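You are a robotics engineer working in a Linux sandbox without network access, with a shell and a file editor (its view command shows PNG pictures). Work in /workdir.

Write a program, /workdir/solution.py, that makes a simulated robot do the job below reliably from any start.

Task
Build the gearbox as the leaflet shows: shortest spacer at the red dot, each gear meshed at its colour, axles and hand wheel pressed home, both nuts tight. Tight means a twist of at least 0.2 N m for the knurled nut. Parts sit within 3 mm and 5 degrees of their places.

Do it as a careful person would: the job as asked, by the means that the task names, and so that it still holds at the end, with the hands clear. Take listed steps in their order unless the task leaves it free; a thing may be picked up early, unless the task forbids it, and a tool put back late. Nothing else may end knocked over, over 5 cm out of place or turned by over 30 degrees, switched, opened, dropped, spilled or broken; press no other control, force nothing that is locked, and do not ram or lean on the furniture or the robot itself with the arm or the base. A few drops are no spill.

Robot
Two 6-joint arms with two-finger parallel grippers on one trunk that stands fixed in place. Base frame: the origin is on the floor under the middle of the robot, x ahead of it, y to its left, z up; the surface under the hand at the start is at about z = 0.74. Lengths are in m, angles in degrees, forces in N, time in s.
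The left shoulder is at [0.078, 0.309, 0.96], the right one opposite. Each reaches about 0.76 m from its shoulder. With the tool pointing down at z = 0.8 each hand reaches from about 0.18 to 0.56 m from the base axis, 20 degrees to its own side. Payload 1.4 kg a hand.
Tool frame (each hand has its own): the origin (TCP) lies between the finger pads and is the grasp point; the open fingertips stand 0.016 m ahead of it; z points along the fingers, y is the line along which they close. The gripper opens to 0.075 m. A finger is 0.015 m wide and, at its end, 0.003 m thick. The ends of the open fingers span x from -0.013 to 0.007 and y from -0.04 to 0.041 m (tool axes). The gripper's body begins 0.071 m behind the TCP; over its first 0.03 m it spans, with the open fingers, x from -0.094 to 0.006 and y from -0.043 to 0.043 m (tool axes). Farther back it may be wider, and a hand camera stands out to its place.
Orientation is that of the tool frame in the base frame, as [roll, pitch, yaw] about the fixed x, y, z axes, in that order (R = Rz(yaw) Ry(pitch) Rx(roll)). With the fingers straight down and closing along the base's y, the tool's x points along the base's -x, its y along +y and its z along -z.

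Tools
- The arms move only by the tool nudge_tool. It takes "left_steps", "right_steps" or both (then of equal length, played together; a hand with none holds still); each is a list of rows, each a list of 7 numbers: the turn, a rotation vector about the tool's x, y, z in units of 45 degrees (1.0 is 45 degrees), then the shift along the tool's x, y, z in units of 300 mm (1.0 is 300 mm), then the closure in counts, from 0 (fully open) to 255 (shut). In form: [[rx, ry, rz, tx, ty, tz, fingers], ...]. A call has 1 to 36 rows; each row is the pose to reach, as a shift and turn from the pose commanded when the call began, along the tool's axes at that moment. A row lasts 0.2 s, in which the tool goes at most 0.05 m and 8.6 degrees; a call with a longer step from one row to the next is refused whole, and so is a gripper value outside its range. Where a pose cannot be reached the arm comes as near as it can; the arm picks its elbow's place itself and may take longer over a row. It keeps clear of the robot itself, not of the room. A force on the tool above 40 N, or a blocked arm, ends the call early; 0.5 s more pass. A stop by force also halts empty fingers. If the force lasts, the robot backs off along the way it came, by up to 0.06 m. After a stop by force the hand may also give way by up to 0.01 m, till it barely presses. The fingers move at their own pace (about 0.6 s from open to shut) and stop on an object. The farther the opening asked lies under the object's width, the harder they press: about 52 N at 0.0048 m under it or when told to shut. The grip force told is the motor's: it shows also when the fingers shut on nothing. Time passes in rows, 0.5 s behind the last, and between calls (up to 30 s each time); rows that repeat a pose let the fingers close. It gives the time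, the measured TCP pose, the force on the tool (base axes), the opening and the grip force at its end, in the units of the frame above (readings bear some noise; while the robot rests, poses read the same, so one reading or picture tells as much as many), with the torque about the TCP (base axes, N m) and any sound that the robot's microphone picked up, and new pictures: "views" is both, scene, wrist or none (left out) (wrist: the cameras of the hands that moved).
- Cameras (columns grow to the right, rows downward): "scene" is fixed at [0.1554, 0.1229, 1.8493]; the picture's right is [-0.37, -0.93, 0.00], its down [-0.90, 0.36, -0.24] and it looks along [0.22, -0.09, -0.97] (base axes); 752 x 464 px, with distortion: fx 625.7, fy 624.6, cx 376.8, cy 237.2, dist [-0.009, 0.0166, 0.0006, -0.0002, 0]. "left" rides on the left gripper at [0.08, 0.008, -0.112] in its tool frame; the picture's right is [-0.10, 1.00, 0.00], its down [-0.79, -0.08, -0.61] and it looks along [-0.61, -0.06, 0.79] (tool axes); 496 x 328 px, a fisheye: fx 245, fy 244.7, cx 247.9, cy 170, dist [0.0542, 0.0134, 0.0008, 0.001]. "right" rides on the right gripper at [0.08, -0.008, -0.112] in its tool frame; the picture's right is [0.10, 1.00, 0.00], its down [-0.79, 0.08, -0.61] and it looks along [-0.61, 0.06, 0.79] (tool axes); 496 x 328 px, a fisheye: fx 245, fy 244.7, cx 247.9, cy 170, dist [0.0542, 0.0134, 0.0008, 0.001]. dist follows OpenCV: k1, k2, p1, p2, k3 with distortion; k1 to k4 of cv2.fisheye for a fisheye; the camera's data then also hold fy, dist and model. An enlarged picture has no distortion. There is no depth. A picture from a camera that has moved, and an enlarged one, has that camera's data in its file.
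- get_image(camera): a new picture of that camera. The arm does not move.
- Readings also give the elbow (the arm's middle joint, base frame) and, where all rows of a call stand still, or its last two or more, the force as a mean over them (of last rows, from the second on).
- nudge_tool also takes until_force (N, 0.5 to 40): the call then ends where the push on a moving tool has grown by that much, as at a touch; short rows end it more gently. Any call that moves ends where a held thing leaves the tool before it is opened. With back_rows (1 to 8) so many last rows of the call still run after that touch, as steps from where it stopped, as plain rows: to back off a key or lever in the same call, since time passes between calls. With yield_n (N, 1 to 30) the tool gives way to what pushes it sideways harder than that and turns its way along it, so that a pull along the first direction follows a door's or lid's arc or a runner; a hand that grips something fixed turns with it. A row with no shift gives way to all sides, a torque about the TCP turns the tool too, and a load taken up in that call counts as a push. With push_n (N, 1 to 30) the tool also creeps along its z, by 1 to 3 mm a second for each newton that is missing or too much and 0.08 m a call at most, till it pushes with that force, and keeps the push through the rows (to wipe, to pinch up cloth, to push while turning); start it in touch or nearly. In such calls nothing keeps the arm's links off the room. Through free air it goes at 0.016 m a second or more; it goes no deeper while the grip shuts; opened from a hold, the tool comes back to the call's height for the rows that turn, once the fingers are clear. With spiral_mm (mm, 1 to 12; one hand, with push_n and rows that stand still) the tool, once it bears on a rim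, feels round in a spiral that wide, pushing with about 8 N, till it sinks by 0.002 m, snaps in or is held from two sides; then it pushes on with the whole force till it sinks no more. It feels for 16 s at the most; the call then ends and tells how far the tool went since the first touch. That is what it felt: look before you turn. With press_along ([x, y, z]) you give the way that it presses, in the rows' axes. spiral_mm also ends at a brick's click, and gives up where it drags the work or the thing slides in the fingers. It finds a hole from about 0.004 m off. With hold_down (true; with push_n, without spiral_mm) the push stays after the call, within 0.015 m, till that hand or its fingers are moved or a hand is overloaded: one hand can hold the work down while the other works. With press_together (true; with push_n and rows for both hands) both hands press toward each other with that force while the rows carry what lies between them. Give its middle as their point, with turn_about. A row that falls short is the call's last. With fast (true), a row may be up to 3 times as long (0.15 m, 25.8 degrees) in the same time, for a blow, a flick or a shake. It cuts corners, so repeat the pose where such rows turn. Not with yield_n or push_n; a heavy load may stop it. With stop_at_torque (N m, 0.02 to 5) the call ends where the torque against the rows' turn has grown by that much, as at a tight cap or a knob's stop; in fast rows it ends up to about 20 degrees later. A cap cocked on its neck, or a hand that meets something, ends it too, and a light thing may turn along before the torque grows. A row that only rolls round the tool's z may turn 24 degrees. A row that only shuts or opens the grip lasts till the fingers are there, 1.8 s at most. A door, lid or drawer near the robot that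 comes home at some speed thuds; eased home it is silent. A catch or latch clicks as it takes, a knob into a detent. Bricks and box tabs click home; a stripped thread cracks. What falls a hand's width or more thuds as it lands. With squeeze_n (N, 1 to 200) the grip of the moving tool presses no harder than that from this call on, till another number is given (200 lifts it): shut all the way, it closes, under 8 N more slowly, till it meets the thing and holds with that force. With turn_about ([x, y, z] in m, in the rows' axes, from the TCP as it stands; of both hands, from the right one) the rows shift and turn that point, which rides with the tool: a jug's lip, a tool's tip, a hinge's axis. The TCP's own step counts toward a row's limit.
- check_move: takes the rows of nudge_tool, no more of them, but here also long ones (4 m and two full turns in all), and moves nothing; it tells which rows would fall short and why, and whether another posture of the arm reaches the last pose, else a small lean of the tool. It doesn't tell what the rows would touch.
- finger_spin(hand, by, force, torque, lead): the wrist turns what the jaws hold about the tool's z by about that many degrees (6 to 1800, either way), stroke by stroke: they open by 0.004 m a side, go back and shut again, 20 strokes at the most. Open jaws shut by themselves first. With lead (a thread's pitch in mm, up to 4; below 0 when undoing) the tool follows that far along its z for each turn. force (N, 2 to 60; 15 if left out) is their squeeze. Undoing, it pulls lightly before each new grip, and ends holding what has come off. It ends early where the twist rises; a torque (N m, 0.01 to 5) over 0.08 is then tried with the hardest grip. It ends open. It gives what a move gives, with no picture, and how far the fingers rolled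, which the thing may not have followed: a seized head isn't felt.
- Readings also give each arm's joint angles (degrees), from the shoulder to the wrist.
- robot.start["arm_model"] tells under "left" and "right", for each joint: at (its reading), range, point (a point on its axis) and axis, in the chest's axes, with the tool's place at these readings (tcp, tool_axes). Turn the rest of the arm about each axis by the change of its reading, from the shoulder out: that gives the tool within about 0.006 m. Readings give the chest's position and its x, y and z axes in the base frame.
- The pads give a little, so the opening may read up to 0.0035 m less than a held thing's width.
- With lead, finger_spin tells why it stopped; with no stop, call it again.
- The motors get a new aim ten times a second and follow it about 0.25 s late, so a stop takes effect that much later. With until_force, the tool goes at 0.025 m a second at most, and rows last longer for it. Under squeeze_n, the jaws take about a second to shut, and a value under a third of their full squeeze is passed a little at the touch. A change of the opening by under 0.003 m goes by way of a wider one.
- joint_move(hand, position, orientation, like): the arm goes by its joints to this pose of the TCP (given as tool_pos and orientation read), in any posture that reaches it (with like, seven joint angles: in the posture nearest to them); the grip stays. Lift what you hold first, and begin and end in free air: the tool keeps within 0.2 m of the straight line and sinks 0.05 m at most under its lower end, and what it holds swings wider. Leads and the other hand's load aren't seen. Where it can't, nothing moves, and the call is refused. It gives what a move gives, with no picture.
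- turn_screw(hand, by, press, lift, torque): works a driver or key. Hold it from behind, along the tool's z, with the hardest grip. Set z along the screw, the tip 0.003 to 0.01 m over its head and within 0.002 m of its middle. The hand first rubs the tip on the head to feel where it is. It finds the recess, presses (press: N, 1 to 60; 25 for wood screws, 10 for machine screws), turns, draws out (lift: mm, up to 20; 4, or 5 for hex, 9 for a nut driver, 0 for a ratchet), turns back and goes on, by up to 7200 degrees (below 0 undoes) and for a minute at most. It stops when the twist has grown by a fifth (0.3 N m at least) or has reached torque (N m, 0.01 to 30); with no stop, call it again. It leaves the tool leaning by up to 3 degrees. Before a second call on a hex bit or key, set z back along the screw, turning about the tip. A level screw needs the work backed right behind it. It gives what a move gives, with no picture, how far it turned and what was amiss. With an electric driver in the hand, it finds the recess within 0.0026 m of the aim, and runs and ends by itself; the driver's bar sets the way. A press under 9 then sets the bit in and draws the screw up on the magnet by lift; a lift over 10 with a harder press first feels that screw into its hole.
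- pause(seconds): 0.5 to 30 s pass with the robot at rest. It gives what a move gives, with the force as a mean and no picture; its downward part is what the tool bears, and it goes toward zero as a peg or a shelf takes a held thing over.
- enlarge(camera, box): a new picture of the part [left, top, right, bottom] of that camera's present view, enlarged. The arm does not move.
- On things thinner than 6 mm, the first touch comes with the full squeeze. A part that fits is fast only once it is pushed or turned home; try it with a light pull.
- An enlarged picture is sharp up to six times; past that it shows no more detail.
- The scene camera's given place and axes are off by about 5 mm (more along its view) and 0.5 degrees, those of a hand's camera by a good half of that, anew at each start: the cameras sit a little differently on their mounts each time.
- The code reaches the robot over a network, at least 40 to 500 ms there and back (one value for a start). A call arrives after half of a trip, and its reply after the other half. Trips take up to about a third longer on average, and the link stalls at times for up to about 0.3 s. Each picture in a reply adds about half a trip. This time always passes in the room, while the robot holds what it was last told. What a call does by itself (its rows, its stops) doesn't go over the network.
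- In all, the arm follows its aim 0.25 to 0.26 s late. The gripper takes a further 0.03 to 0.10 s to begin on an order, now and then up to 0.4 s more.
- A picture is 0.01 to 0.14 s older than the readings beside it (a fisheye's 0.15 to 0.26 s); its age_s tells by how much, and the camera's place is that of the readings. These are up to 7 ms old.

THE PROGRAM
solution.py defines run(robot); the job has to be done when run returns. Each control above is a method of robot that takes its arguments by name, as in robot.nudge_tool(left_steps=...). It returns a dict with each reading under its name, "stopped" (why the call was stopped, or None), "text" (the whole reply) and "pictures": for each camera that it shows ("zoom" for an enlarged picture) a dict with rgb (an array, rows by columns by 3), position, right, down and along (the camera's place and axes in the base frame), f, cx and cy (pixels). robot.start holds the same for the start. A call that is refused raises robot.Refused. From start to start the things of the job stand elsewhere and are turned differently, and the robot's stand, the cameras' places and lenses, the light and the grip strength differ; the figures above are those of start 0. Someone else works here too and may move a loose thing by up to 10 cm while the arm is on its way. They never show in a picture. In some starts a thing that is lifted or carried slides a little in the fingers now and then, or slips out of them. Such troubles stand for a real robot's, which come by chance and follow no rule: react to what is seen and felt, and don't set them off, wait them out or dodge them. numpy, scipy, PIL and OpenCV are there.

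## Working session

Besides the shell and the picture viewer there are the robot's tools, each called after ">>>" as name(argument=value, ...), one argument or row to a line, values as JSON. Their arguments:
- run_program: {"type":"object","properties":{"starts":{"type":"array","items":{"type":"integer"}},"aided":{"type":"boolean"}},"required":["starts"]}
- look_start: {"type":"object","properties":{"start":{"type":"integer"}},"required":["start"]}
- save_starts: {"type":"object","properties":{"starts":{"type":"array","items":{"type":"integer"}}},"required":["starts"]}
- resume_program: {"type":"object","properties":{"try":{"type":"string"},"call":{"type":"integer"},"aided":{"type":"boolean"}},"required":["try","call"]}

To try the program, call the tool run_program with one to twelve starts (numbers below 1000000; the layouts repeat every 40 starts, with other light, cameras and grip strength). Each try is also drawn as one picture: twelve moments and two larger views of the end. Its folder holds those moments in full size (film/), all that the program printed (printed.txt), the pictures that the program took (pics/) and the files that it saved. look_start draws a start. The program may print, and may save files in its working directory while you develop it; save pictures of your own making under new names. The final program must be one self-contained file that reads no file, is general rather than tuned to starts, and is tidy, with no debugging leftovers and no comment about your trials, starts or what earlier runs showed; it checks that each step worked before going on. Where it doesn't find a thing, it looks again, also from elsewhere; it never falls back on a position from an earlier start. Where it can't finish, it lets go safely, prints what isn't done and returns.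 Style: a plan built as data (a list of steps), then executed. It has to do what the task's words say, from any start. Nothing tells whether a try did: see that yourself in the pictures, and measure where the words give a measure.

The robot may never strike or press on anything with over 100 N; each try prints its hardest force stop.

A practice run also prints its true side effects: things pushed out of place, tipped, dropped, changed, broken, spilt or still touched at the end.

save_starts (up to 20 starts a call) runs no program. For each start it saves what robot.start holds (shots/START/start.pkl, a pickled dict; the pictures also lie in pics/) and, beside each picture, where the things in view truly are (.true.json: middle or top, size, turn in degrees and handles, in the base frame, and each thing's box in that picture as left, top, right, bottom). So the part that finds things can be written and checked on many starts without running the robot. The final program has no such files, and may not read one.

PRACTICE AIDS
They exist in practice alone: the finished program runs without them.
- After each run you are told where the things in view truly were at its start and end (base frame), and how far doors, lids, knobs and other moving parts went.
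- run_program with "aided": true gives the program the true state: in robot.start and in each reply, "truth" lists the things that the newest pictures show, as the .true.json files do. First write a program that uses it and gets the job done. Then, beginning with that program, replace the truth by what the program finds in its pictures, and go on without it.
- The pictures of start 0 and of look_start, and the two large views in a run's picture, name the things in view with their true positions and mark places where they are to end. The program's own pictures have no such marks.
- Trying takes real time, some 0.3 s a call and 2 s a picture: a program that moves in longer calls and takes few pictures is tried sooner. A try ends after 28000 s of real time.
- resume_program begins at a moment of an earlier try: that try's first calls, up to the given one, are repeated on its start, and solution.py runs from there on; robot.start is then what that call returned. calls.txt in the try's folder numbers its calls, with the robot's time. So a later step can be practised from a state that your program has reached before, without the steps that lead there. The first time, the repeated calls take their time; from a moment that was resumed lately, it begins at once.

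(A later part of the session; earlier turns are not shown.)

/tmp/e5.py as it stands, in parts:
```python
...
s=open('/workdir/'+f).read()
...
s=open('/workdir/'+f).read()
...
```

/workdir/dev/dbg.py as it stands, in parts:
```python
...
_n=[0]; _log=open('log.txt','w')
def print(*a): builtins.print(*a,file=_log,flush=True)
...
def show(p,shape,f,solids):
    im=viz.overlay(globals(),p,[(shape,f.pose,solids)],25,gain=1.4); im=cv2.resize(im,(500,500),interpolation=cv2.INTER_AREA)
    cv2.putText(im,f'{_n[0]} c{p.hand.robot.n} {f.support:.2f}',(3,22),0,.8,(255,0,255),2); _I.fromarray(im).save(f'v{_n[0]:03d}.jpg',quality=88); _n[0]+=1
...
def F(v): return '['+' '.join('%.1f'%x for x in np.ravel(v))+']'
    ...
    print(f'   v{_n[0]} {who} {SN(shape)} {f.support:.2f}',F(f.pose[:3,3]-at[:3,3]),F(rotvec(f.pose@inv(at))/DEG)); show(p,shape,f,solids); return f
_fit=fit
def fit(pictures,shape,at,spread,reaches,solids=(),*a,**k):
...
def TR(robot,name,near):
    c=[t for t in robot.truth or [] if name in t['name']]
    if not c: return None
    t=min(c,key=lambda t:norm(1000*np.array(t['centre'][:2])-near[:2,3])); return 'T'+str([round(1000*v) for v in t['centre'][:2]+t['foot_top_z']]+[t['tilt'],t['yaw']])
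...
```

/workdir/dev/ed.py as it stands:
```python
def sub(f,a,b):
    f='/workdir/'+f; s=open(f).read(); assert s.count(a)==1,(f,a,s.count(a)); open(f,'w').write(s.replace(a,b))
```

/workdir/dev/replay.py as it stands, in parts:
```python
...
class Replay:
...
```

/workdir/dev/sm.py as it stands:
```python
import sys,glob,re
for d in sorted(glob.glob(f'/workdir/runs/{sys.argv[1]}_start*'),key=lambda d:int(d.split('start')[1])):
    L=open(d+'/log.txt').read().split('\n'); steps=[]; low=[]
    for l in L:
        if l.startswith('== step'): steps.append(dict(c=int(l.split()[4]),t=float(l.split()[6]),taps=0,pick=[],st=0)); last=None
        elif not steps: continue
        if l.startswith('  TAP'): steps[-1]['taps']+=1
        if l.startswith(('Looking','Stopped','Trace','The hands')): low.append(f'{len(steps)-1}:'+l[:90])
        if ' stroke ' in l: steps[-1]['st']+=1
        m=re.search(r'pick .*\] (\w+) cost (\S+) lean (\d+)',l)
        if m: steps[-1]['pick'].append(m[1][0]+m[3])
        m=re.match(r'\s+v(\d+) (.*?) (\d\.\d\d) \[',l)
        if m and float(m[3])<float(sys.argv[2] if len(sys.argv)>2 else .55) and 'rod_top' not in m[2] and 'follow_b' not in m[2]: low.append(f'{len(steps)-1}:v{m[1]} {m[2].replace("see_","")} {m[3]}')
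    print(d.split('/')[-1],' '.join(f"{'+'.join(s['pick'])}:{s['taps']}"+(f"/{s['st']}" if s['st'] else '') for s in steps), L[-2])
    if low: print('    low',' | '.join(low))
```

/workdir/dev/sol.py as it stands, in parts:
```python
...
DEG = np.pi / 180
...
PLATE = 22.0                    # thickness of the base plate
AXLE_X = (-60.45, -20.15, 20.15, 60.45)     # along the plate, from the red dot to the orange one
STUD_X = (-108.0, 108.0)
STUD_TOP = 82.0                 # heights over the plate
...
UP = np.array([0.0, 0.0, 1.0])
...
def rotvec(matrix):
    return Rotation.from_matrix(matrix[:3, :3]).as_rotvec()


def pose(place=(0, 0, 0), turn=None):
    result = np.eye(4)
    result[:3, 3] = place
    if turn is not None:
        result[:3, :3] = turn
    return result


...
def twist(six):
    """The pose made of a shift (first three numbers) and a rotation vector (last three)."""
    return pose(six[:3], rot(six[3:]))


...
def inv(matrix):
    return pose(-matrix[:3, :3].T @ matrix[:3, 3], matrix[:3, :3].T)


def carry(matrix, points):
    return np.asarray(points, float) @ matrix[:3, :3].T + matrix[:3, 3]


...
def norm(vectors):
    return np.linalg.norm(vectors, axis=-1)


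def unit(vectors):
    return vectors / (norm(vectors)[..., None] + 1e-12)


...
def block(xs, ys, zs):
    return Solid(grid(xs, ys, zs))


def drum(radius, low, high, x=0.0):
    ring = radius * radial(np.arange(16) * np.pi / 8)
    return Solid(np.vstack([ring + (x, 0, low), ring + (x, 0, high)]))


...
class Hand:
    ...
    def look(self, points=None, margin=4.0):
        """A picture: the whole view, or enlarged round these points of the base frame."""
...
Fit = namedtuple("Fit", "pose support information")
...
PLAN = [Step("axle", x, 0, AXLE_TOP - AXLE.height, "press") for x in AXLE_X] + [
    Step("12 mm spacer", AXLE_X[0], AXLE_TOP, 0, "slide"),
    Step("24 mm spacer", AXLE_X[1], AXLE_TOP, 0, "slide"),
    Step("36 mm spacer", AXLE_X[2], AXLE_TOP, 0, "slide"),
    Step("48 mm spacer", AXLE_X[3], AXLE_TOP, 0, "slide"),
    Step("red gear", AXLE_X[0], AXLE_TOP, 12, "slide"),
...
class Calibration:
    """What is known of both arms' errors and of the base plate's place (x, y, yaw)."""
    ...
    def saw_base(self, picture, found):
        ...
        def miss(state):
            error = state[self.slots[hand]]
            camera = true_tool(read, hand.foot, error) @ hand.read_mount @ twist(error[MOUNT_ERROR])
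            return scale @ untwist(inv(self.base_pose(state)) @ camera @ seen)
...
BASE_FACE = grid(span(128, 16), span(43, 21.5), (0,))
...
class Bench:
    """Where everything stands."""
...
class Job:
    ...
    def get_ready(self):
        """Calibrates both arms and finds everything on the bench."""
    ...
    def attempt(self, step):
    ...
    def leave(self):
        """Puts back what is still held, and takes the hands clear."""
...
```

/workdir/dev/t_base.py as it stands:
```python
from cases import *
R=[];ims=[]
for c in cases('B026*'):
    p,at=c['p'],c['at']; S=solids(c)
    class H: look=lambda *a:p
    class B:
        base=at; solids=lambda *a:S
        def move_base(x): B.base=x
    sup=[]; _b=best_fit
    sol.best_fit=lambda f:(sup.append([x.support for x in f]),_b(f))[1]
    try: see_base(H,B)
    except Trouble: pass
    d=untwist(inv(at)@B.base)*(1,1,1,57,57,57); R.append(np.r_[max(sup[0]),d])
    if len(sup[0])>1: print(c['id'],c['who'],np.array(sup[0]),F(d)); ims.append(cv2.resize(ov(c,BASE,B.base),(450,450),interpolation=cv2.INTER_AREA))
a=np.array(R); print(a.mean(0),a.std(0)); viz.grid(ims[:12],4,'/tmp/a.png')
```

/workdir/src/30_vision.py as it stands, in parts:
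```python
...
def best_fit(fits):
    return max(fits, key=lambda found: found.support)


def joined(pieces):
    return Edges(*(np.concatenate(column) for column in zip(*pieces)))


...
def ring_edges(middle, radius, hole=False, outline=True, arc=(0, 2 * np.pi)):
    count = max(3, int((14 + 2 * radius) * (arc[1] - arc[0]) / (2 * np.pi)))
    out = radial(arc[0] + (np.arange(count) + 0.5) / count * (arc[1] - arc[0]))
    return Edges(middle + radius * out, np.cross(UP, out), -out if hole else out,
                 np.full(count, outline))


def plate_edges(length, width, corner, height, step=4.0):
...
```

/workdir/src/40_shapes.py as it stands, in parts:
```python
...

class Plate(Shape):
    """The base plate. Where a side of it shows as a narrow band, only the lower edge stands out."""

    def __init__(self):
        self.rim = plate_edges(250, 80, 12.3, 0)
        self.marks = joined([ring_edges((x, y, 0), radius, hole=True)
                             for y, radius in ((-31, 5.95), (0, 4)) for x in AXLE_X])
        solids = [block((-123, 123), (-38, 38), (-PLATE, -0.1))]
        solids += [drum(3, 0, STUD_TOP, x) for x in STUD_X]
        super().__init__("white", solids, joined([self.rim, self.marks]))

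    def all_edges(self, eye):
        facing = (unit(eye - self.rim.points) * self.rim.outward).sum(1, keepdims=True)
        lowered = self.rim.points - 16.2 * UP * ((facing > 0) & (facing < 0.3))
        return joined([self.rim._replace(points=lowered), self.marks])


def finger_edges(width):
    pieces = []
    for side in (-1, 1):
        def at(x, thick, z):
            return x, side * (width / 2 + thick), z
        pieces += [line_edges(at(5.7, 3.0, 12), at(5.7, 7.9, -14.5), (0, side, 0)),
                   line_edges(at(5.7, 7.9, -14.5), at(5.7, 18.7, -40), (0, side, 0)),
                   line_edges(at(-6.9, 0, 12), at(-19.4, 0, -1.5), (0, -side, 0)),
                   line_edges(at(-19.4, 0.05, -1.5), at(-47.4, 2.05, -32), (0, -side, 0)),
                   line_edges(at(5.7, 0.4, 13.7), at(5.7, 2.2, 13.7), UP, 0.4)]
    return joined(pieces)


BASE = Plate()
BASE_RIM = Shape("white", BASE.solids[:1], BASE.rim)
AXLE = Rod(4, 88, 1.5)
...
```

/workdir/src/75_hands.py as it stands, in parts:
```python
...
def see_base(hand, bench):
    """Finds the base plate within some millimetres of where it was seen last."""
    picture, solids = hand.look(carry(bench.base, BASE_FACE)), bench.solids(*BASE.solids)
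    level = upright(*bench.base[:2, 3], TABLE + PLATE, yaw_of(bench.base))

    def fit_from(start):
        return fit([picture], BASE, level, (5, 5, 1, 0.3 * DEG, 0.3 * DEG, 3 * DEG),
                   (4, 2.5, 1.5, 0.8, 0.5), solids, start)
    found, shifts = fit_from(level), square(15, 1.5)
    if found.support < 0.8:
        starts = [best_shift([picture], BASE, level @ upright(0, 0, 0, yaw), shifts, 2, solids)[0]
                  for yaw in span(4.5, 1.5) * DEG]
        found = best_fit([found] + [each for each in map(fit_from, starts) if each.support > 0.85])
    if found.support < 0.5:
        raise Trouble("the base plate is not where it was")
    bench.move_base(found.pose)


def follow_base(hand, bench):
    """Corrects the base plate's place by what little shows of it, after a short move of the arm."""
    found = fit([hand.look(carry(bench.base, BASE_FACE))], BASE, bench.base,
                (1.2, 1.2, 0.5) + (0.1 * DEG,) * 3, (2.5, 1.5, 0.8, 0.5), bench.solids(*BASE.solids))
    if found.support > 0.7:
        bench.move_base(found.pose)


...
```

```bash
cd /workdir/dev; cat > fake.py <<'EOF'
"""logic smoke test: recorded calibration+survey, then perfect kinematics and vision"""
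import sys; sys.path.insert(0,'/workdir/dev')
import sol, replay, time
from sol import *
class Fake(replay.Replay):
    live=False; calls=0
    def __getattr__(s,name):
        if not s.live: return super().__getattr__(name)
        def call(**k):
            s.calls+=1
            h=next(h for h in job.hands if h.name==k.get('camera') or h.name+'_steps' in k)
            if name!='nudge_tool':
                c=h.read@h.read_mount; d=dict(h.lens,position=c[:3,3]/1000,right=c[:3,0],down=c[:3,1],along=c[:3,2])
                return dict(pictures={h.name:d,'zoom':d})
            rows=np.array(k[h.name+'_steps']); r=rows[-1]; p=h.aim@twist(np.r_[r[3:6]*300,r[:3]*45*DEG])
            d=np.diff(np.vstack([np.zeros(7),rows]),axis=0); assert norm(d[:,3:6]).max()*300<50 and norm(d[:,:3]).max()*45<8.6*1.6,d
            w=75*(1-r[6]/255); w=w if w>1 else job.route.part.kind.width-1.5; stop=None
            if 'stop_at_torque' in k:
                s.strokes+=1
                if s.strokes>5: p=h.read; stop='torque'
            return {'text':'','stopped':stop,h.name+'_tool_pos':p[:3,3]/1000,h.name+'_orientation':Rotation.from_matrix(p[:3,:3]).as_euler('xyz',degrees=True),h.name+'_grip_width':w/1000,h.name+'_ft_force':[0,0,0]}
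        return call
for d in sys.argv[1:]:
    R=Fake(d); job=Job(R); t=time.time(); keep=sol.fit,sol.locate
    job.get_ready(); print(d,R.n,len(job.bench.parts),'%.0fs'%(time.time()-t)); R.live=True
    sol.fit=lambda p,sh,at,*a,**k:Fit(at,1,None); sol.locate=sol.fit
    for step in PLAN:
        R.strokes=0; job.attempt(step); print(step.part[:6],R.calls,job.route.hand.name[0],round(job.route.lean/DEG),end='; ',flush=True)
    job.leave(); print('%.0fs'%(time.time()-t)); sol.fit,sol.locate=keep
EOF
export OMP_NUM_THREADS=1; python3 fake.py 026_start5
```

```text
Traceback (most recent call last):
  File "/workdir/dev/fake.py", line 25, in <module>
    job.get_ready(); print(d,R.n,len(job.bench.parts),'%.0fs'%(time.time()-t)); R.live=True
    ~~~~~~~~~~~~~^^
  File "/workdir/dev/sol.py", line 1942, in get_ready
    measured += measured < 2 and measure_fingers(hand, calibration)
                                 ~~~~~~~~~~~~~~~^^^^^^^^^^^^^^^^^^^
  File "/workdir/dev/sol.py", line 1085, in measure_fingers
    picture = hand.look(carry(hand.tool, grid((0,), (-48, 48), (-40, 20))))
  File "/workdir/dev/sol.py", line 387, in look
    data = self.call("enlarge", camera=self.name, box=box)["pictures"]["zoom"]
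           ~~~~~~~~~^^^^^^^^^^^^^^^^^^^^^^^^^^^^^^^^^^^^^^
  File "/workdir/dev/sol.py", line 297, in call
    return getattr(self.robot, control)(**arguments)
           ~~~~~~~~~~~~~~~~~~~~~~~~~~~~^^^^^^^^^^^^^
  File "/workdir/dev/replay.py", line 17, in call
    if n!=name: raise End(f'diverged at {s.n}: {name} vs {n}')
                ^^^^^^^^^^^^^^^^^^^^^^^^^^^^^^^^^^^^^^^^^^^^^^
replay.End: diverged at 42: enlarge vs nudge_tool
```

```bash
cd /workdir/dev; cat > /tmp/t_cal.py <<'EOF'
import sys; sys.path.insert(0,'/workdir/dev')
import sol, replay, time
from sol import *
_w=Calibration.weed
def weed(s): print(' weed',np.array([norm(m.miss(s.state)) for m in s.measurements]).round(1)); _w(s)
Calibration.weed=weed
_f=sol.fit
def fit(*a,**k):
    f=_f(*a,**k)
    if sys._getframe(1).f_code.co_name=='measure_fingers': print(' fingers %.2f'%f.support,end='')
    return f
sol.fit=fit
Bench.take_stock=lambda *a:None
for d in sys.argv[1:]:
    print(d); R=replay.Replay('026_start'+d)
    try: Job(R).get_ready()
    except replay.End as e: print(e)
EOF
export OMP_NUM_THREADS=1; python3 /tmp/t_cal.py 5 0 1 2 3 4 > /tmp/c1.txt & python3 /tmp/t_cal.py 6 7 8 9 10 11 > /tmp/c2.txt; wait; cat /tmp/c1.txt /tmp/c2.txt
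```

```text
5
 weed [1.2 4.8 3.3 3.4 2.9 4.  3.3 9.2 1.4 3.4]
 weed [3.  5.9 2.8 2.2 1.4 2.3 2.8 0.9 1.9 1.7]
 fingers 0.95diverged at 42: enlarge vs nudge_tool
0
diverged at 12: get_image vs nudge_tool
1
 weed [1.6 1.9 2.4 0.9 2.3 1.7 1.6 2.8 3.4 3.5]
 fingers 0.96 fingers 0.96 weed [1.5 1.9 1.9 1.5 2.4 2.1 1.8 2.7 3.6 3.6 1.6 1.5 0.8 1.4 2.1 2.2 2.9 3.8 2.3 1.6 3.9 3.3]
 fingers 0.99 fingers 0.93 weed [1.5 1.9 1.9 1.5 2.4 2.1 1.8 2.7 3.6 3.6 1.6 1.5 0.7 1.9 2.2 2.6 3.  4.7 2.2 1.6 2.9 3.9 1.7 1.6]
2
diverged at 12: get_image vs nudge_tool
3
 weed [2.5 2.7 3.4 3.7 2.  3.4 1.5 1.1 4.6 2.7]
 fingers 0.98 fingers 0.96 weed [2.8 2.8 4.1 3.8 1.8 3.3 1.4 1.4 5.2 2.8 1.2 1.  2.6 1.3 2.5 2.4 1.7 3.7 2.6 2.3 0.9 3.3]
 fingers 0.80 fingers 1.00 weed [2.8 2.8 4.1 3.8 1.8 3.3 1.4 1.4 5.2 2.8 1.2 1.  2.6 1.4 3.4 2.7 1.5 4.5 3.9 1.8 1.9 3.9 2.2 2.2]
4
 weed [3.9 4.  2.5 1.5 2.2 2.5 2.2 2.4 2.3 1.8]
 fingers 0.97 fingers 0.99 weed [4.  4.4 2.4 1.7 1.9 2.4 2.2 2.5 1.9 2.4 1.2 1.5 2.1 1.6 1.3 2.2 2.  4.2 1.8 3.5 6.8 2.3]
 fingers 0.95 fingers 0.94 weed [4.  4.4 2.4 1.7 1.9 2.4 2.2 2.5 1.9 2.4 1.2 1.5 2.5 1.4 1.6 2.7 2.  4.2 1.8 4.4 6.3 2.6 2.2 2.1]
6
 weed [0.3 1.6 1.4 1.6 2.1 2.7 2.9 3.7 3.  4. ]
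 fingers 0.96diverged at 41: enlarge vs nudge_tool
7
 weed [ 2.8  3.1  3.1  2.1  3.1  4.3  2.4  3.5  3.4 13. ]
 weed [3.3 3.9 2.2 2.1 2.6 3.7 2.1 3.5 2.6 3.6]
 fingers 0.97diverged at 40: enlarge vs nudge_tool
8
 weed [2.6 2.9 1.6 2.9 3.6 2.2 3.5 3.1 1.9 2.3]
 fingers 1.00 fingers 0.94 weed [2.7 3.3 1.8 3.1 3.9 1.9 3.4 2.9 2.1 2.2 1.1 1.  1.9 2.5 1.8 2.9 2.4 2.9 3.  1.7 2.4 1.5]
 fingers 1.00diverged at 90: enlarge vs nudge_tool
9
 weed [2.1 5.  2.5 1.7 1.8 4.1 2.5 2.7 1.  2.5]
 fingers 0.99 fingers 0.91 weed [2.1 4.9 2.6 1.8 1.8 4.1 2.4 2.6 1.5 3.  1.  0.9 2.2 1.2 3.2 3.5 2.2 1.8 1.9 3.8 3.  2.5]
 fingers 0.98 fingers 0.99 weed [2.1 4.9 2.6 1.8 1.8 4.1 2.4 2.6 1.5 3.  1.  0.9 2.1 1.2 2.7 4.5 2.4 2.1 2.  4.3 3.3 2.3 2.2 2.3]
10
diverged at 26: nudge_tool vs get_image
11
 weed [1.7 1.8 1.6 2.5 2.3 2.3 2.4 2.6 2.2 2.1]
 fingers 0.97 fingers 0.98 weed [2.2 2.5 2.2 2.1 3.  3.  2.5 2.4 2.  2.2 1.4 1.4 2.1 2.3 1.3 2.7 1.9 3.8 2.2 2.  2.2 2.2]
 fingers 0.99diverged at 89: enlarge vs nudge_tool
```

```bash
cd /workdir/dev; cat > /tmp/t_cal2.py <<'EOF'
import sys; sys.path.insert(0,'/workdir/dev')
import sol, sol026, replay, viz
from sol import *
class Stop(Exception): pass
ims=[]
for d in sys.argv[1:]:
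    R=replay.Replay('026_start'+d); M=[]; O=sol026
    _s=O.Calibration.saw_base
    def saw(s,p,f): M.append((p,f,p.camera.copy())); _s(s,p,f)
    O.Calibration.saw_base=saw; O.Bench.take_stock=lambda *a:None
    j=O.Job(R); j.get_ready(); O.Calibration.saw_base=_s
    for nm,fb in (('old',O.fit_base),('new',fit_base)):
        H={h.name:h for h in j.hands}; c=Calibration(j.hands); sup=[]
        for p,f,cam in M:
            p.camera=cam; p.eye=cam[:3,3]; p.tool=cam@inv(p.hand.mount)
            g=fb(p,f.pose@twist(np.array([1,1,0,0,0,0.])),4); sup.append(g.support); c.saw_base(p,g)
        n=np.array([norm(m.miss(c.state)) for m in c.measurements])
        print(d,nm,n.round(1),'rms %.2f'%np.sqrt((n**2).mean()),'sup %.2f %.2f'%(np.mean(sup),min(sup)))
EOF
export OMP_NUM_THREADS=1; python3 /tmp/t_cal2.py 5 0 1 2 > /tmp/c1.txt 2>&1 & python3 /tmp/t_cal2.py 7 6 8 10 > /tmp/c2.txt 2>&1; wait; cat /tmp/c1.txt /tmp/c2.txt
```

```text
5 old [2.4 4.  2.6 2.3 2.  1.4 3.  2.8 0.9 1.2 2.2 1.8 2.3 2.  1.7 4.  5.  1.8 2.8 3.7] rms 2.70 sup 1.00 0.98
5 new [3.4 6.  2.8 2.9 1.5 2.2 2.8 2.8 0.8 1.9 2.3 2.1 2.3 2.1 1.7 4.  5.2 1.8 2.9 3.6] rms 3.01 sup 0.99 0.95
0 old [2.1 5.  3.1 2.  2.8 1.6 3.1 1.2 2.8 2.9 1.  1.1 2.2 2.5 2.9 5.9 2.4 2.2 2.3 3. ] rms 2.84 sup 1.00 0.98
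0 new [2.2 4.5 3.5 1.7 2.6 1.7 3.1 1.1 2.8 2.8 1.4 2.1 2.  2.7 2.9 5.7 2.4 2.1 2.5 3.1] rms 2.85 sup 0.99 0.97
1 old [1.3 2.  2.4 1.4 2.3 1.4 1.2 2.1 2.8 3.3 0.7 1.2 2.5 2.4 2.9 3.6 2.3 1.5 3.9 3.4] rms 2.39 sup 1.00 0.96
1 new [1.7 1.9 2.4 0.9 2.3 1.7 1.6 2.8 3.5 3.5 0.8 1.4 2.1 2.2 2.9 3.7 2.2 1.5 3.9 3.3] rms 2.49 sup 0.99 0.95
2 old [2.7 3.3 2.1 2.7 2.7 1.6 2.3 1.5 3.8 5.6 1.5 1.6 1.8 1.2 2.3 3.  1.6 4.3 2.4 1.7] rms 2.71 sup 1.00 0.98
2 new [2.  2.1 1.9 3.  2.8 1.6 2.2 1.8 3.6 5.3 1.5 1.5 1.9 1.  2.4 3.  1.6 4.3 2.3 1.7] rms 2.58 sup 1.00 0.99
7 old [2.9 3.6 1.9 2.4 2.6 3.9 2.6 3.1 2.1 1.1 1.4 3.1 1.4 1.9 2.9 2.2 2.7 2.4 2.7 3.2] rms 2.61 sup 1.00 0.97
7 new [2.8 3.4 2.4 2.3 2.8 4.  2.3 3.1 2.7 3.8 1.5 2.9 1.3 1.8 2.9 2.4 2.8 2.4 2.7 3.3] rms 2.77 sup 0.99 0.88
6 old [0.9 1.7 2.1 2.8 2.2 2.8 2.6 3.4 2.8 3.1 2.7 2.8 4.  2.5 3.6 2.6 2.4 3.5 1.7 2.1] rms 2.70 sup 1.00 0.96
6 new [ 0.9  1.8  2.   2.8  2.3  3.   2.7  3.2  3.4  3.2  4.   4.1  3.9  5.1  5.3  2.4  2.6  4.7 15.2  4.5] rms 4.79 sup 0.98 0.82
8 old [2.3 2.5 2.  2.7 2.1 3.6 3.4 2.1 2.7 1.9 2.6 1.9 2.6 2.1 2.6 3.5 1.7 2.1] rms 2.52 sup 1.00 0.98
8 new [2.2 2.6 1.8 3.6 1.8 3.8 2.6 2.  2.4 1.9 2.6 1.8 2.6 2.1 2.6 3.5 1.7 2.1] rms 2.51 sup 0.99 0.88
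10 old [3.3 3.2 2.4 3.2 3.  3.  3.6 4.2 1.6 3.4 2.6 3.5 2.9 2.3 3.8 3.3 3.8 4.1 2.2 2.8] rms 3.17 sup 1.00 0.97
10 new [2.1 2.5 2.4 3.  3.6 3.  3.2 4.1 1.9 3.2 2.4 3.2 3.1 2.2 3.9 3.2 3.9 3.9 2.3 2.8] rms 3.06 sup 0.99 0.97
```

```bash
cd /workdir; cat > /tmp/e8.py <<'EOF'
import sys; sys.path.insert(0,'/workdir/dev')
from ed import sub
f='src/40_shapes.py'
s=open('/workdir/'+f).read()
a=s[s.index('class Plate(Shape)'):s.index('def finger_edges')]
sub(f,a,'''class Plate(Shape):
    """The base plate. A side that shows as a narrow band gives its edge `depth` under the top."""

    def __init__(self, depth):
        self.depth, self.rim = depth, plate_edges(250, 80, 12.3, 0)
        self.marks = joined([ring_edges((x, y, 0), radius, hole=True)
                             for y, radius in ((-31, 5.95), (0, 4)) for x in AXLE_X])
        solids = [block((-123, 123), (-38, 38), (-PLATE, -0.1))]
        solids += [drum(3, 0, STUD_TOP, x) for x in STUD_X]
        super().__init__("white", solids, joined([self.rim, self.marks]))

    def all_edges(self, eye):
        facing = (unit(eye - self.rim.points) * self.rim.outward).sum(1, keepdims=True)
        lowered = self.rim.points - self.depth * UP * ((facing > 0) & (facing < 0.3))
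        return joined([self.rim._replace(points=lowered), self.marks])


''')
sub(f,'BASE = Plate()\n','''BASE = Plate(0)
BASE_LOOKS = (BASE, Plate(16.2))        # which of the two stands out depends on the light
''')
f='src/75_hands.py'
sub(f,'''        return fit([picture], BASE, level, (5, 5, 1, 0.3 * DEG, 0.3 * DEG, 3 * DEG),
                   (4, 2.5, 1.5, 0.8, 0.5), solids, start)
''','''        return best_fit(fit([picture], shape, level, (5, 5, 1, 0.3 * DEG, 0.3 * DEG, 3 * DEG),
                            (4, 2.5, 1.5, 0.8, 0.5), solids, start) for shape in BASE_LOOKS)
''')
sub(f,'''    found = fit([hand.look(carry(bench.base, BASE_FACE))], BASE, bench.base,
                (1.2, 1.2, 0.5) + (0.1 * DEG,) * 3, (2.5, 1.5, 0.8, 0.5), bench.solids(*BASE.solids))
''','''    picture, solids = hand.look(carry(bench.base, BASE_FACE)), bench.solids(*BASE.solids)
    found = best_fit(fit([picture], shape, bench.base, (1.2, 1.2, 0.5) + (0.1 * DEG,) * 3,
                         (2.5, 1.5, 0.8, 0.5), solids) for shape in BASE_LOOKS)
''')
f='dev/dbg.py'
s=open('/workdir/'+f).read()
a=s[s.index('_fit=fit'):s.index('def TR(')]
sub(f,a,'''_fit=fit; _last=[]
def fit(pictures,shape,at,spread,reaches,solids=(),*a,**k):
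    f=_fit(pictures,shape,at,spread,reaches,solids,*a,**k)
    if shape in BASE_LOOKS: _last.append((f,pictures[0],shape,at,spread,solids))
    return f
def _logged(fn,who):
    def g(hand,bench):
        _last.clear()
        try: fn(hand,bench)
        finally:
            f,p,shape,at,spread,solids=max(_last,key=lambda l:l[0].support); near=[(a,s.corners) for a,s in solids if norm(a[:2,3]-at[:2,3])<200]
            pickle.dump((_n[0],who,p.hand.robot.n,p.hand.name,p.hand.error,p.hand.white,p.read,p.width,'BASE',at,None,spread,near,f.pose,f.support),_loc)
            print(f'   v{_n[0]} {who} {f.support:.2f}',F(f.pose[:3,3]-at[:3,3]),F(rotvec(f.pose@inv(at))/DEG),len(_last)); show(p,shape,f,solids)
    return g
see_base=_logged(see_base,'base'); follow_base=_logged(follow_base,'follow_base')
''')
EOF
python3 /tmp/e8.py; python3 dev/build.py rec.py dbg.py x_full.py; cd dev; sed -i 's/sol.best_fit=lambda f:.*/sol.best_fit=lambda f:(lambda f:(sup.append([x.support for x in f]),_b(f))[1])(list(f))/; s/max(sup\[0\])/max(sup[-1])/; s/if len(sup\[0\])>1/if len(sup)>1/; s/np.array(sup\[0\])/np.array(sup[-1])/' t_base.py; export OMP_NUM_THREADS=1; python3 t_base.py & python3 fake.py 026_start3; wait
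```

```text
B026_0:539 run [0.02] [0.0 0.0 0.0 0.0 0.0 0.0]
B026_0:572 run [0.04] [0.0 0.0 0.0 0.0 0.0 0.0]
B026_0:605 run [0.02] [0.0 0.0 0.0 0.0 0.0 0.0]
B026_0:639 run [0.12] [0.0 0.0 0.0 0.0 0.0 0.0]
B026_1:837 see_seated [0.64] [-0.7 3.2 0.3 0.0 0.1 1.6]
B026_11:447 approach [0.79] [-2.3 0.5 -0.4 -0.1 0.1 0.0]
B026_4:872 see_seated [0.37] [0.0 0.0 0.0 0.0 0.0 0.0]
B026_4:908 see_seated [0.11] [0.0 0.0 0.0 0.0 0.0 0.0]
[ 0.96 -0.01 -0.02  0.19 -0.02  0.01  0.01] [0.11 1.04 0.89 0.52 0.12 0.1  0.19]
026_start3 98 18 34s
axle 27 l 20; axle 54 l 25; axle 81 l 25; axle 110 l 30; 12 mm  135 l 20; 24 mm  160 l 25; 36 mm  185 l 30; 48 mm  210 l 35; red ge 235 l 50; blue g 260 r 45; green  286 l 30; orange 310 r 30; pillar 337 l 20; pillar 363 r 35; bridge 386 l 40; Traceback (most recent call last):
  File "/workdir/dev/fake.py", line 28, in <module>
    R.strokes=0; job.attempt(step); print(step.part[:6],R.calls,job.route.hand.name[0],round(job.route.lean/DEG),end='; ',flush=True)
                 ~~~~~~~~~~~^^^^^^
  File "/workdir/dev/sol.py", line 2041, in attempt
    raise Trouble(f"the {step.part} stands too high")
sol.Trouble: the nut stands too high
```

```bash
cd /workdir/dev; sed -i 's/s.strokes>5/s.strokes>16/' fake.py; export OMP_NUM_THREADS=1; python3 fake.py 026_start3 | tail -c 300; cd ..; cp -r src state/src027; cp dev/sol.py dev/sol027.py
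```

```text
18 31s
axle 27 l 20; axle 54 l 25; axle 81 l 25; axle 110 l 30; 12 mm  135 l 20; 24 mm  160 l 25; 36 mm  185 l 30; 48 mm  210 l 35; red ge 235 l 50; blue g 260 r 45; green  286 l 30; orange 310 r 30; pillar 337 l 20; pillar 363 r 35; bridge 386 l 40; nut 494 l 50; nut 604 r 45; hand w 630 r 30; 68s
```

>>> run_program(
  starts=[12,13,14,15,16,17,18,19,40,44,50,11],
  aided=true,
)

```text
start 12: the simulator could not run this start; take another

start 13: the program ran to its end; ended at 1921 s after 802 calls; force stops 0; side effects: none; picture: runs/027_start13/film.png
truly, at the start (base frame, m): gearbox base middle [0.423, 0.133, 0.792], turned 167.0 degrees; shortest spacer middle [0.476, 0.39, 0.75], turned -24.0 degrees; red gearbox gear middle [0.373, -0.135, 0.755], turned -7.0 degrees; short spacer middle [0.443, 0.597, 0.752], turned -139.0 degrees; blue gearbox gear middle [0.463, -0.209, 0.755], turned -89.0 degrees; long spacer middle [0.502, 0.32, 0.762], turned 51.0 degrees; green gearbox gear middle [0.386, -0.049, 0.755], turned -89.0 degrees; longest spacer middle [0.507, 0.447, 0.768], turned -112.0 degrees; orange gearbox gear middle [0.462, -0.124, 0.761], turned -89.0 degrees; gearbox pillar middle [0.505, 0.26, 0.771], turned -177.0 degrees; gearbox pillar middle [0.658, -0.286, 0.771], turned 130.0 degrees; gearbox bridge middle [0.393, 0.439, 0.759], turned -92.0 degrees; steel axle middle [0.551, 0.513, 0.788], turned -92.0 degrees; steel axle middle [0.549, 0.458, 0.788], turned -92.0 degrees; steel axle middle [0.546, 0.403, 0.788], turned -92.0 degrees; steel axle middle [0.544, 0.348, 0.788], turned -92.0 degrees
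truly, at the end (base frame, m): gearbox base middle [0.423, 0.133, 0.792], turned 168.0 degrees; shortest spacer middle [0.482, 0.12, 0.768], turned 96.0 degrees; red gearbox gear middle [0.482, 0.12, 0.785], turned 24.0 degrees; short spacer middle [0.442, 0.128, 0.774], turned -6.0 degrees; blue gearbox gear middle [0.442, 0.128, 0.797], turned -25.0 degrees; long spacer middle [0.404, 0.137, 0.78], turned -39.0 degrees; green gearbox gear middle [0.403, 0.137, 0.809], turned 17.0 degrees; longest spacer middle [0.364, 0.145, 0.786], turned -133.0 degrees; orange gearbox gear middle [0.364, 0.146, 0.827], turned -38.0 degrees; gearbox pillar middle [0.528, 0.111, 0.793], turned 173.0 degrees; gearbox pillar middle [0.318, 0.155, 0.793], turned 141.0 degrees; gearbox bridge middle [0.422, 0.133, 0.827], turned 168.0 degrees; steel axle middle [0.364, 0.146, 0.79], turned -142.0 degrees; steel axle middle [0.443, 0.129, 0.79], turned -142.0 degrees; steel axle middle [0.482, 0.12, 0.79], turned -122.0 degrees; steel axle middle [0.403, 0.137, 0.79], turned -122.0 degrees

start 14: the program ran to its end; ended at 1175 s after 576 calls; force stops 0; side effects: none; picture: runs/027_start14/film.png
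truly, at the start (base frame, m): gearbox base middle [0.536, 0.056, 0.792], turned -15.0 degrees; shortest spacer middle [0.494, 0.341, 0.75], turned -30.0 degrees; red gearbox gear middle [0.464, -0.258, 0.755], turned -91.0 degrees; short spacer middle [0.508, 0.442, 0.756], turned 14.0 degrees; blue gearbox gear middle [0.537, -0.34, 0.755], turned -91.0 degrees; long spacer middle [0.567, 0.29, 0.762], turned -19.0 degrees; green gearbox gear middle [0.393, -0.078, 0.751], turned -96.0 degrees; longest spacer middle [0.571, 0.412, 0.768], turned -39.0 degrees; orange gearbox gear middle [0.539, -0.255, 0.761], turned -91.0 degrees; gearbox pillar middle [0.379, -0.353, 0.771], turned -28.0 degrees; gearbox pillar middle [0.449, -0.169, 0.775], turned -153.0 degrees; gearbox bridge middle [0.45, 0.346, 0.759], turned -88.0 degrees; steel axle middle [0.602, 0.431, 0.788], turned -88.0 degrees; steel axle middle [0.604, 0.376, 0.788], turned -88.0 degrees; steel axle middle [0.605, 0.321, 0.788], turned -88.0 degrees; steel axle middle [0.607, 0.266, 0.788], turned -88.0 degrees
truly, at the end (base frame, m): gearbox base middle [0.536, 0.056, 0.792], turned -15.0 degrees; red gearbox gear middle [0.478, 0.072, 0.785], turned -34.0 degrees; short spacer middle [0.517, 0.062, 0.774], turned 4.0 degrees; blue gearbox gear middle [0.517, 0.062, 0.797], turned -7.0 degrees; long spacer middle [0.556, 0.051, 0.78], turned -30.0 degrees; green gearbox gear middle [0.555, 0.051, 0.809], turned -83.0 degrees; longest spacer middle [0.595, 0.041, 0.786], turned -120.0 degrees; orange gearbox gear middle [0.595, 0.041, 0.827], turned -38.0 degrees; gearbox pillar middle [0.379, -0.353, 0.771], turned -28.0 degrees; gearbox pillar middle [0.432, 0.085, 0.793], turned -121.0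 degrees; gearbox bridge middle [0.45, 0.346, 0.759], turned -88.0 degrees; steel axle middle [0.478, 0.072, 0.79], turned -128.0 degrees; steel axle middle [0.517, 0.062, 0.79], turned -118.0 degrees; steel axle middle [0.555, 0.051, 0.79], turned -108.0 degrees; knurled nut middle [0.49, -0.083, 0.746], turned -80.0 degrees; knurled nut middle [0.552, -0.083, 0.746], turned 88.0 degrees

start 15: the program ran to its end; ended at 2129 s after 826 calls; force stops 0; side effects: none; picture: runs/027_start15/film.png
truly, at the start (base frame, m): gearbox base middle [0.488, 0.078, 0.792], turned -5.0 degrees; shortest spacer middle [0.481, 0.23, 0.75], turned -70.0 degrees; red gearbox gear middle [0.45, -0.28, 0.755], turned -58.0 degrees; short spacer middle [0.584, 0.46, 0.752], turned -43.0 degrees; blue gearbox gear middle [0.533, -0.393, 0.755], turned -95.0 degrees; long spacer middle [0.548, 0.193, 0.762], turned 7.0 degrees; green gearbox gear middle [0.467, -0.049, 0.751], turned 154.0 degrees; longest spacer middle [0.546, 0.337, 0.768], turned 146.0 degrees; orange gearbox gear middle [0.54, -0.308, 0.761], turned -95.0 degrees; gearbox pillar middle [0.524, -0.175, 0.771], turned 40.0 degrees; gearbox pillar middle [0.382, -0.353, 0.771], turned -168.0 degrees; gearbox bridge middle [0.436, 0.284, 0.759], turned -88.0 degrees; steel axle middle [0.588, 0.368, 0.788], turned -88.0 degrees; steel axle middle [0.59, 0.313, 0.788], turned -88.0 degrees; steel axle middle [0.591, 0.258, 0.788], turned -88.0 degrees; steel axle middle [0.593, 0.204, 0.788], turned -88.0 degrees
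truly, at the end (base frame, m): gearbox base middle [0.489, 0.08, 0.792], turned -3.0 degrees; shortest spacer middle [0.429, 0.084, 0.768], turned -139.0 degrees; red gearbox gear middle [0.429, 0.084, 0.785], turned -59.0 degrees; short spacer middle [0.469, 0.082, 0.774], turned -62.0 degrees; blue gearbox gear middle [0.469, 0.082, 0.797], turned -57.0 degrees; long spacer middle [0.509, 0.079, 0.78], turned -20.0 degrees; green gearbox gear middle [0.509, 0.079, 0.809], turned 161.0 degrees; longest spacer middle [0.55, 0.077, 0.786], turned 153.0 degrees; orange gearbox gear middle [0.55, 0.077, 0.827], turned -48.0 degrees; gearbox pillar middle [0.597, 0.073, 0.793], turned 141.0 degrees; gearbox pillar middle [0.382, 0.087, 0.793], turned -108.0 degrees; gearbox bridge middle [0.489, 0.08, 0.827], turned -4.0 degrees; steel axle middle [0.469, 0.082, 0.79], turned -117.0 degrees; steel axle middle [0.429, 0.084, 0.79], turned -116.0 degrees; steel axle middle [0.509, 0.079, 0.79], turned -107.0 degrees; steel axle middle [0.55, 0.077, 0.79], turned -97.0 degrees

start 16: the simulator could not run this start; take another

start 17: the program ran to its end; ended at 2084 s after 808 calls; force stops 0; side effects: none; picture: runs/027_start17/film.png
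truly, at the start (base frame, m): gearbox base middle [0.482, 0.006, 0.792], turned -98.0 degrees; shortest spacer middle [0.536, 0.253, 0.75], turned -90.0 degrees; red gearbox gear middle [0.446, -0.287, 0.755], turned -90.0 degrees; short spacer middle [0.444, 0.462, 0.752], turned -149.0 degrees; blue gearbox gear middle [0.521, -0.367, 0.755], turned -90.0 degrees; long spacer middle [0.499, 0.182, 0.762], turned 29.0 degrees; green gearbox gear middle [0.446, -0.207, 0.755], turned -90.0 degrees; longest spacer middle [0.508, 0.342, 0.768], turned 7.0 degrees; orange gearbox gear middle [0.541, -0.289, 0.761], turned 1.0 degrees; gearbox pillar middle [0.383, -0.291, 0.771], turned 85.0 degrees; gearbox pillar middle [0.357, -0.246, 0.771], turned 175.0 degrees; gearbox bridge middle [0.451, 0.283, 0.759], turned -90.0 degrees; steel axle middle [0.606, 0.363, 0.788], turned -90.0 degrees; steel axle middle [0.606, 0.308, 0.788], turned -90.0 degrees; steel axle middle [0.606, 0.253, 0.788], turned -90.0 degrees; steel axle middle [0.606, 0.198, 0.788], turned -90.0 degrees
truly, at the end (base frame, m): gearbox base middle [0.483, 0.006, 0.792], turned -98.0 degrees; shortest spacer middle [0.492, 0.066, 0.768], turned 149.0 degrees; red gearbox gear middle [0.492, 0.066, 0.785], turned -36.0 degrees; short spacer middle [0.486, 0.027, 0.774], turned -167.0 degrees; blue gearbox gear middle [0.486, 0.026, 0.797], turned -8.0 degrees; long spacer middle [0.48, -0.014, 0.78], turned -22.0 degrees; green gearbox gear middle [0.48, -0.013, 0.809], turned -85.0 degrees; longest spacer middle [0.475, -0.054, 0.786], turned -51.0 degrees; orange gearbox gear middle [0.475, -0.054, 0.827], turned -117.0 degrees; gearbox pillar middle [0.468, -0.1, 0.793], turned 14.0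 degrees; gearbox pillar middle [0.499, 0.113, 0.793], turned -144.0 degrees; gearbox bridge middle [0.483, 0.005, 0.827], turned -98.0 degrees; steel axle middle [0.48, -0.014, 0.79], turned -121.0 degrees; steel axle middle [0.491, 0.066, 0.79], turned -120.0 degrees; steel axle middle [0.486, 0.026, 0.79], turned -120.0 degrees; steel axle middle [0.475, -0.054, 0.79], turned -110.0 degrees

start 18: the simulator could not run this start; take another

start 19: the simulator could not run this start; take another

start 40: the program ran to its end; ended at 1768 s after 786 calls; force stops 0; side effects: none; picture: runs/027_start40/film.png
truly, at the start (base frame, m): gearbox base middle [0.424, 0.061, 0.792], turned 174.0 degrees; shortest spacer middle [0.383, 0.295, 0.75], turned 178.0 degrees; red gearbox gear middle [0.346, -0.237, 0.755], turned -90.0 degrees; short spacer middle [0.314, 0.501, 0.752], turned 44.0 degrees; blue gearbox gear middle [0.378, -0.406, 0.751], turned 102.0 degrees; long spacer middle [0.409, 0.215, 0.762], turned -141.0 degrees; green gearbox gear middle [0.346, -0.157, 0.755], turned -90.0 degrees; longest spacer middle [0.454, 0.383, 0.768], turned 7.0 degrees; orange gearbox gear middle [0.421, -0.232, 0.761], turned -90.0 degrees; gearbox pillar middle [0.621, -0.203, 0.771], turned 31.0 degrees; gearbox pillar middle [0.565, -0.027, 0.771], turned -160.0 degrees; gearbox bridge middle [0.329, 0.322, 0.759], turned -92.0 degrees; steel axle middle [0.487, 0.397, 0.788], turned -92.0 degrees; steel axle middle [0.485, 0.342, 0.788], turned -92.0 degrees; steel axle middle [0.483, 0.287, 0.788], turned -92.0 degrees; steel axle middle [0.481, 0.232, 0.788], turned -92.0 degrees
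truly, at the end (base frame, m): gearbox base middle [0.425, 0.064, 0.792], turned 175.0 degrees; shortest spacer middle [0.486, 0.058, 0.768], turned 177.0 degrees; red gearbox gear middle [0.485, 0.059, 0.785], turned 15.0 degrees; short spacer middle [0.445, 0.062, 0.774], turned -105.0 degrees; blue gearbox gear middle [0.445, 0.062, 0.797], turned 128.0 degrees; long spacer middle [0.405, 0.065, 0.78], turned 161.0 degrees; green gearbox gear middle [0.405, 0.066, 0.809], turned -49.0 degrees; longest spacer middle [0.365, 0.069, 0.786], turned -62.0 degrees; orange gearbox gear middle [0.366, 0.069, 0.827], turned -139.0 degrees; gearbox pillar middle [0.318, 0.074, 0.793], turned 32.0 degrees; gearbox pillar middle [0.532, 0.054, 0.793], turned -149.0 degrees; gearbox bridge middle [0.426, 0.065, 0.827], turned 175.0 degrees; steel axle middle [0.485, 0.058, 0.79], turned -131.0 degrees; steel axle middle [0.365, 0.069, 0.79], turned -111.0 degrees; steel axle middle [0.405, 0.066, 0.79], turned -131.0 degrees; steel axle middle [0.445, 0.062, 0.79], turned -111.0 degrees

start 44: the simulator could not run this start; take another

start 50: the simulator could not run this start; take another

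start 11: the simulator could not run this start; take another
```

```bash
cd /workdir; ls -d runs/027*; for i in 12 16 18 19 44 50 11; do ls runs/027_start$i 2>/dev/null | wc -l; done; df -h /workdir /tmp | cat; free -g; du -sh runs; python3 dev/sm.py 027 .5
```

```text
runs/027_start11
runs/027_start12
runs/027_start13
runs/027_start14
runs/027_start15
runs/027_start16
runs/027_start17
runs/027_start18
runs/027_start19
runs/027_start40
runs/027_start44
runs/027_start50
6
6
6
7
6
6
6
Filesystem      Size  Used Avail Use% Mounted on
/dev/vda        252G  9.4G   72G  12% /
/dev/vda        252G  9.4G   72G  12% /
               total        used        free      shared  buff/cache   available
Mem:               3           0           3           0           0           3
Swap:              0           0           0
6.2G	runs
027_start11  weed [2.2 3.0 4.0 2.0 3.7 4.3 1.6 2.2 2.8 2.8 1.3 1.6 1.4 3.0 3.1 2.2 2.6 3.7 5.2 1.8 2.8 2.6 1.2 1.2]
027_start12  weed [1.7 3.3 2.2 2.6 5.0 3.9 2.7 1.5 3.8 1.9 0.9 1.0 3.7 1.5 2.3 4.2 4.4 4.1 3.1 2.5 5.5 3.5 1.9 2.1]
027_start13 l20:1 l20:1 l20:1 l25:1 l0:1 l0:1 l0:1 l0:1 l20:1 r30:1 l0:1 r25:1 l20:1 r35:1 l5:1 l30:1/17 r50:7/15 r25:1 END 802 3518
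    low 9:v84 grip blue gear 0.35 | 9:v85 grip blue gear 0.42 | 9:v86 grip blue gear 0.26 | 9:v87 grip blue gear 0.28 | 11:v108 grip orange gear 0.32 | 11:v109 grip orange gear 0.42 | 11:v110 grip orange gear 0.33 | 11:v111 grip orange gear 0.24 | 16:v160 grip nut 0.39 | 16:v161 grip nut 0.42 | 16:v162 grip nut 0.18 | 16:v163 grip nut 0.38 | 16:v169 grip nut 0.42 | 16:v170 grip nut 0.45 | 16:v171 grip nut 0.25 | 16:v172 grip nut 0.29 | 16:v178 grip nut 0.37 | 16:v179 grip nut 0.49 | 16:v180 grip nut 0.23 | 16:v181 grip nut 0.37 | 16:v187 grip nut 0.37 | 16:v188 grip nut 0.49 | 16:v189 grip nut 0.23 | 16:v190 grip nut 0.37 | 16:v196 grip nut 0.45 | 16:v197 grip nut 0.49 | 16:v198 grip nut 0.27 | 16:v199 grip nut 0.36 | 16:v209 grip nut 0.36 | 16:v210 grip nut 0.44 | 16:v211 grip nut 0.23 | 16:v212 grip nut 0.34
027_start14 l25:1 l25:1 l25:1 l35:1 l20:1 l20:1 l25:1 l50:2 r40:1 r40:1 l25:1 r55:1 r25:1 :0 END 576 2151
    low 8:v74 grip red gear 0.32 | 8:v75 grip red gear 0.29 | 8:v76 grip red gear 0.28 | 8:v77 grip red gear 0.26 | 13:Looking again, since no hand can bring the pillar to its seat. | 13:Looking again, since no hand can bring the pillar to its seat. | 13:Looking again, since no hand can bring the pillar to its seat. | 13:Looking again, since no hand can bring the pillar to its seat. | 13:Stopped, since no hand can bring the pillar to its seat. Not done: pillar, bridge, nut, nu
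027_start15 l25:1 l25:1 l25:1 l25:1 l0:1 l25:1 l20:1 l30:1 r20:1 r25:1 l20:1 r40:1 r20:1 r0+l40:1 l15:1 r0:1/15 r45:1/24 r40:6 END 826 3747
    low 15:v135 grip nut 0.42 | 15:v136 grip nut 0.36 | 16:v153 grip nut 0.25 | 16:v154 grip nut 0.36 | 16:v155 grip nut 0.29 | 16:v156 grip nut 0.42
027_start16  weed [1.7 2.5 2.8 3.0 3.2 2.2 3.8 3.8 3.3 3.8 1.4 1.5 1.6 1.6 4.3 3.1 1.3 4.7 3.6 3.8 2.8 3.4 1.1 1.1]
027_start17 l20:1 l20:2 l25:1 l25:1 l10:1 l15:1 l20:1 l25:1 r30:2 r25:1 r15:1 r0:2 l40:1 r0:3 l15:1 r35:1/15 r40:1/15 r0:3 END 808 3643
    low 8:v78 grip red gear 0.34 | 8:v80 grip red gear 0.27 | 8:v81 grip red gear 0.28 | 8:v88 grip red gear 0.40 | 8:v89 grip red gear 0.36 | 8:v90 grip red gear 0.33 | 8:v91 grip red gear 0.28 | 9:v103 grip blue gear 0.37 | 9:v104 grip blue gear 0.46 | 9:v105 grip blue gear 0.30 | 9:v106 grip blue gear 0.22 | 12:v139 grip pillar 0.47 | 12:v141 grip pillar 0.46 | 12:v142 grip pillar 0.48 | 16:v191 grip nut 0.32 | 16:v192 grip nut 0.41 | 16:v193 grip nut 0.24 | 16:v194 grip nut 0.49
027_start18  weed [3.9 3.8 1.7 3.1 3.0 3.3 2.3 3.6 2.6 2.8 2.2 2.3 2.5 2.8 4.2 2.0 2.7 2.5 3.6 2.8 4.0 3.4 1.8 1.8]
027_start19 :0 == step 0 call 97 t 152.0 real 368 axle
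027_start40 l20:1 l20:1 l20:1 l20:1 l20+l20:1 l0:1 l0:1 l0:1 r40:1 r20:1 r15:1 r0:1 r35:1 r35:1 l5:2 r35:1/19 r0:1/15 r0:2 END 786 3435
    low 4:v32 <genexpr> 12 mm spacer 0.16 | 4:Looking again, since the 12 mm spacer is not where it was.
027_start44  weed [3.1 2.1 2.7 1.9 0.9 1.8 2.5 2.8 2.6 1.8 1.2 1.3 1.6 1.6 1.4 2.3 2.1 1.7 3.4 1.5 2.1 1.4 1.5 1.5]
027_start50  weed [2.8 3.2 2.0 3.7 2.1 3.2 2.6 2.3 2.1 2.9 1.3 1.6 2.3 2.9 2.0 2.4 1.7 7.1 4.6 3.8 4.2 3.8 2.3 2.2]
```

```bash
cd /workdir; for i in 11 12 16 18 19 44 50; do ls -l --time-style=full-iso runs/027_start$i | awk '{printf "%s %s %s; ", $9,$5,substr($7,1,8)}'; echo; done; for i in 13 14 15 17 40; do ls -l --time-style=full-iso runs/027_start$i/{ck0.pkl,v000.jpg} | awk '{printf "%s; ", substr($7,1,8)}'; grep "step 0" runs/027_start$i/log.txt; done; cat runs/027_start12/printed.txt; uptime; free -m; cat /sys/fs/cgroup/memory.events 2>/dev/null
```

```text
  ; calls.pkl 36698553 03:49:40; locate.pkl 0 03:44:02; log.txt 245 03:49:40; pics 4096 03:49:38; printed.txt 0 03:44:02; solution.py 100418 03:44:01; 
  ; calls.pkl 36695749 03:49:58; locate.pkl 0 03:44:31; log.txt 245 03:49:58; pics 4096 03:49:56; printed.txt 0 03:44:31; solution.py 100418 03:44:30; 
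  ; calls.pkl 36690383 03:50:01; locate.pkl 0 03:44:33; log.txt 245 03:50:01; pics 4096 03:50:00; printed.txt 0 03:44:32; solution.py 100418 03:44:32; 
  ; calls.pkl 37939796 03:49:50; locate.pkl 0 03:44:03; log.txt 245 03:49:50; pics 4096 03:49:49; printed.txt 0 03:44:02; solution.py 100418 03:44:02; 
  ; calls.pkl 36687332 03:49:36; ck0.pkl 1164670 03:50:11; locate.pkl 0 03:44:03; log.txt 285 03:50:11; pics 4096 03:49:35; printed.txt 0 03:44:02; solution.py 100418 03:44:01; 
  ; calls.pkl 36695949 03:50:04; locate.pkl 0 03:44:29; log.txt 245 03:50:04; pics 4096 03:50:02; printed.txt 0 03:44:29; solution.py 100418 03:44:28; 
  ; calls.pkl 36693220 03:49:59; locate.pkl 0 03:44:31; log.txt 245 03:49:59; pics 4096 03:49:57; printed.txt 0 03:44:31; solution.py 100418 03:44:30; 
04:01:11; 04:01:50; == step 0 call 106 t 197.6 real 920 axle
04:00:33; 04:00:59; == step 0 call 102 t 178.1 real 883 axle
04:01:27; 04:02:03; == step 0 call 100 t 227.8 real 929 axle
04:01:20; 04:01:56; == step 0 call 99 t 221.4 real 933 axle
04:00:02; 04:00:14; == step 0 call 104 t 189.9 real 958 axle
 04:51:37 up  6:32,  0 users,  load average: 0.72, 0.30, 0.81
               total        used        free      shared  buff/cache   available
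Mem:            3984         349        3027          13         843        3635
Swap:              0           0           0
```

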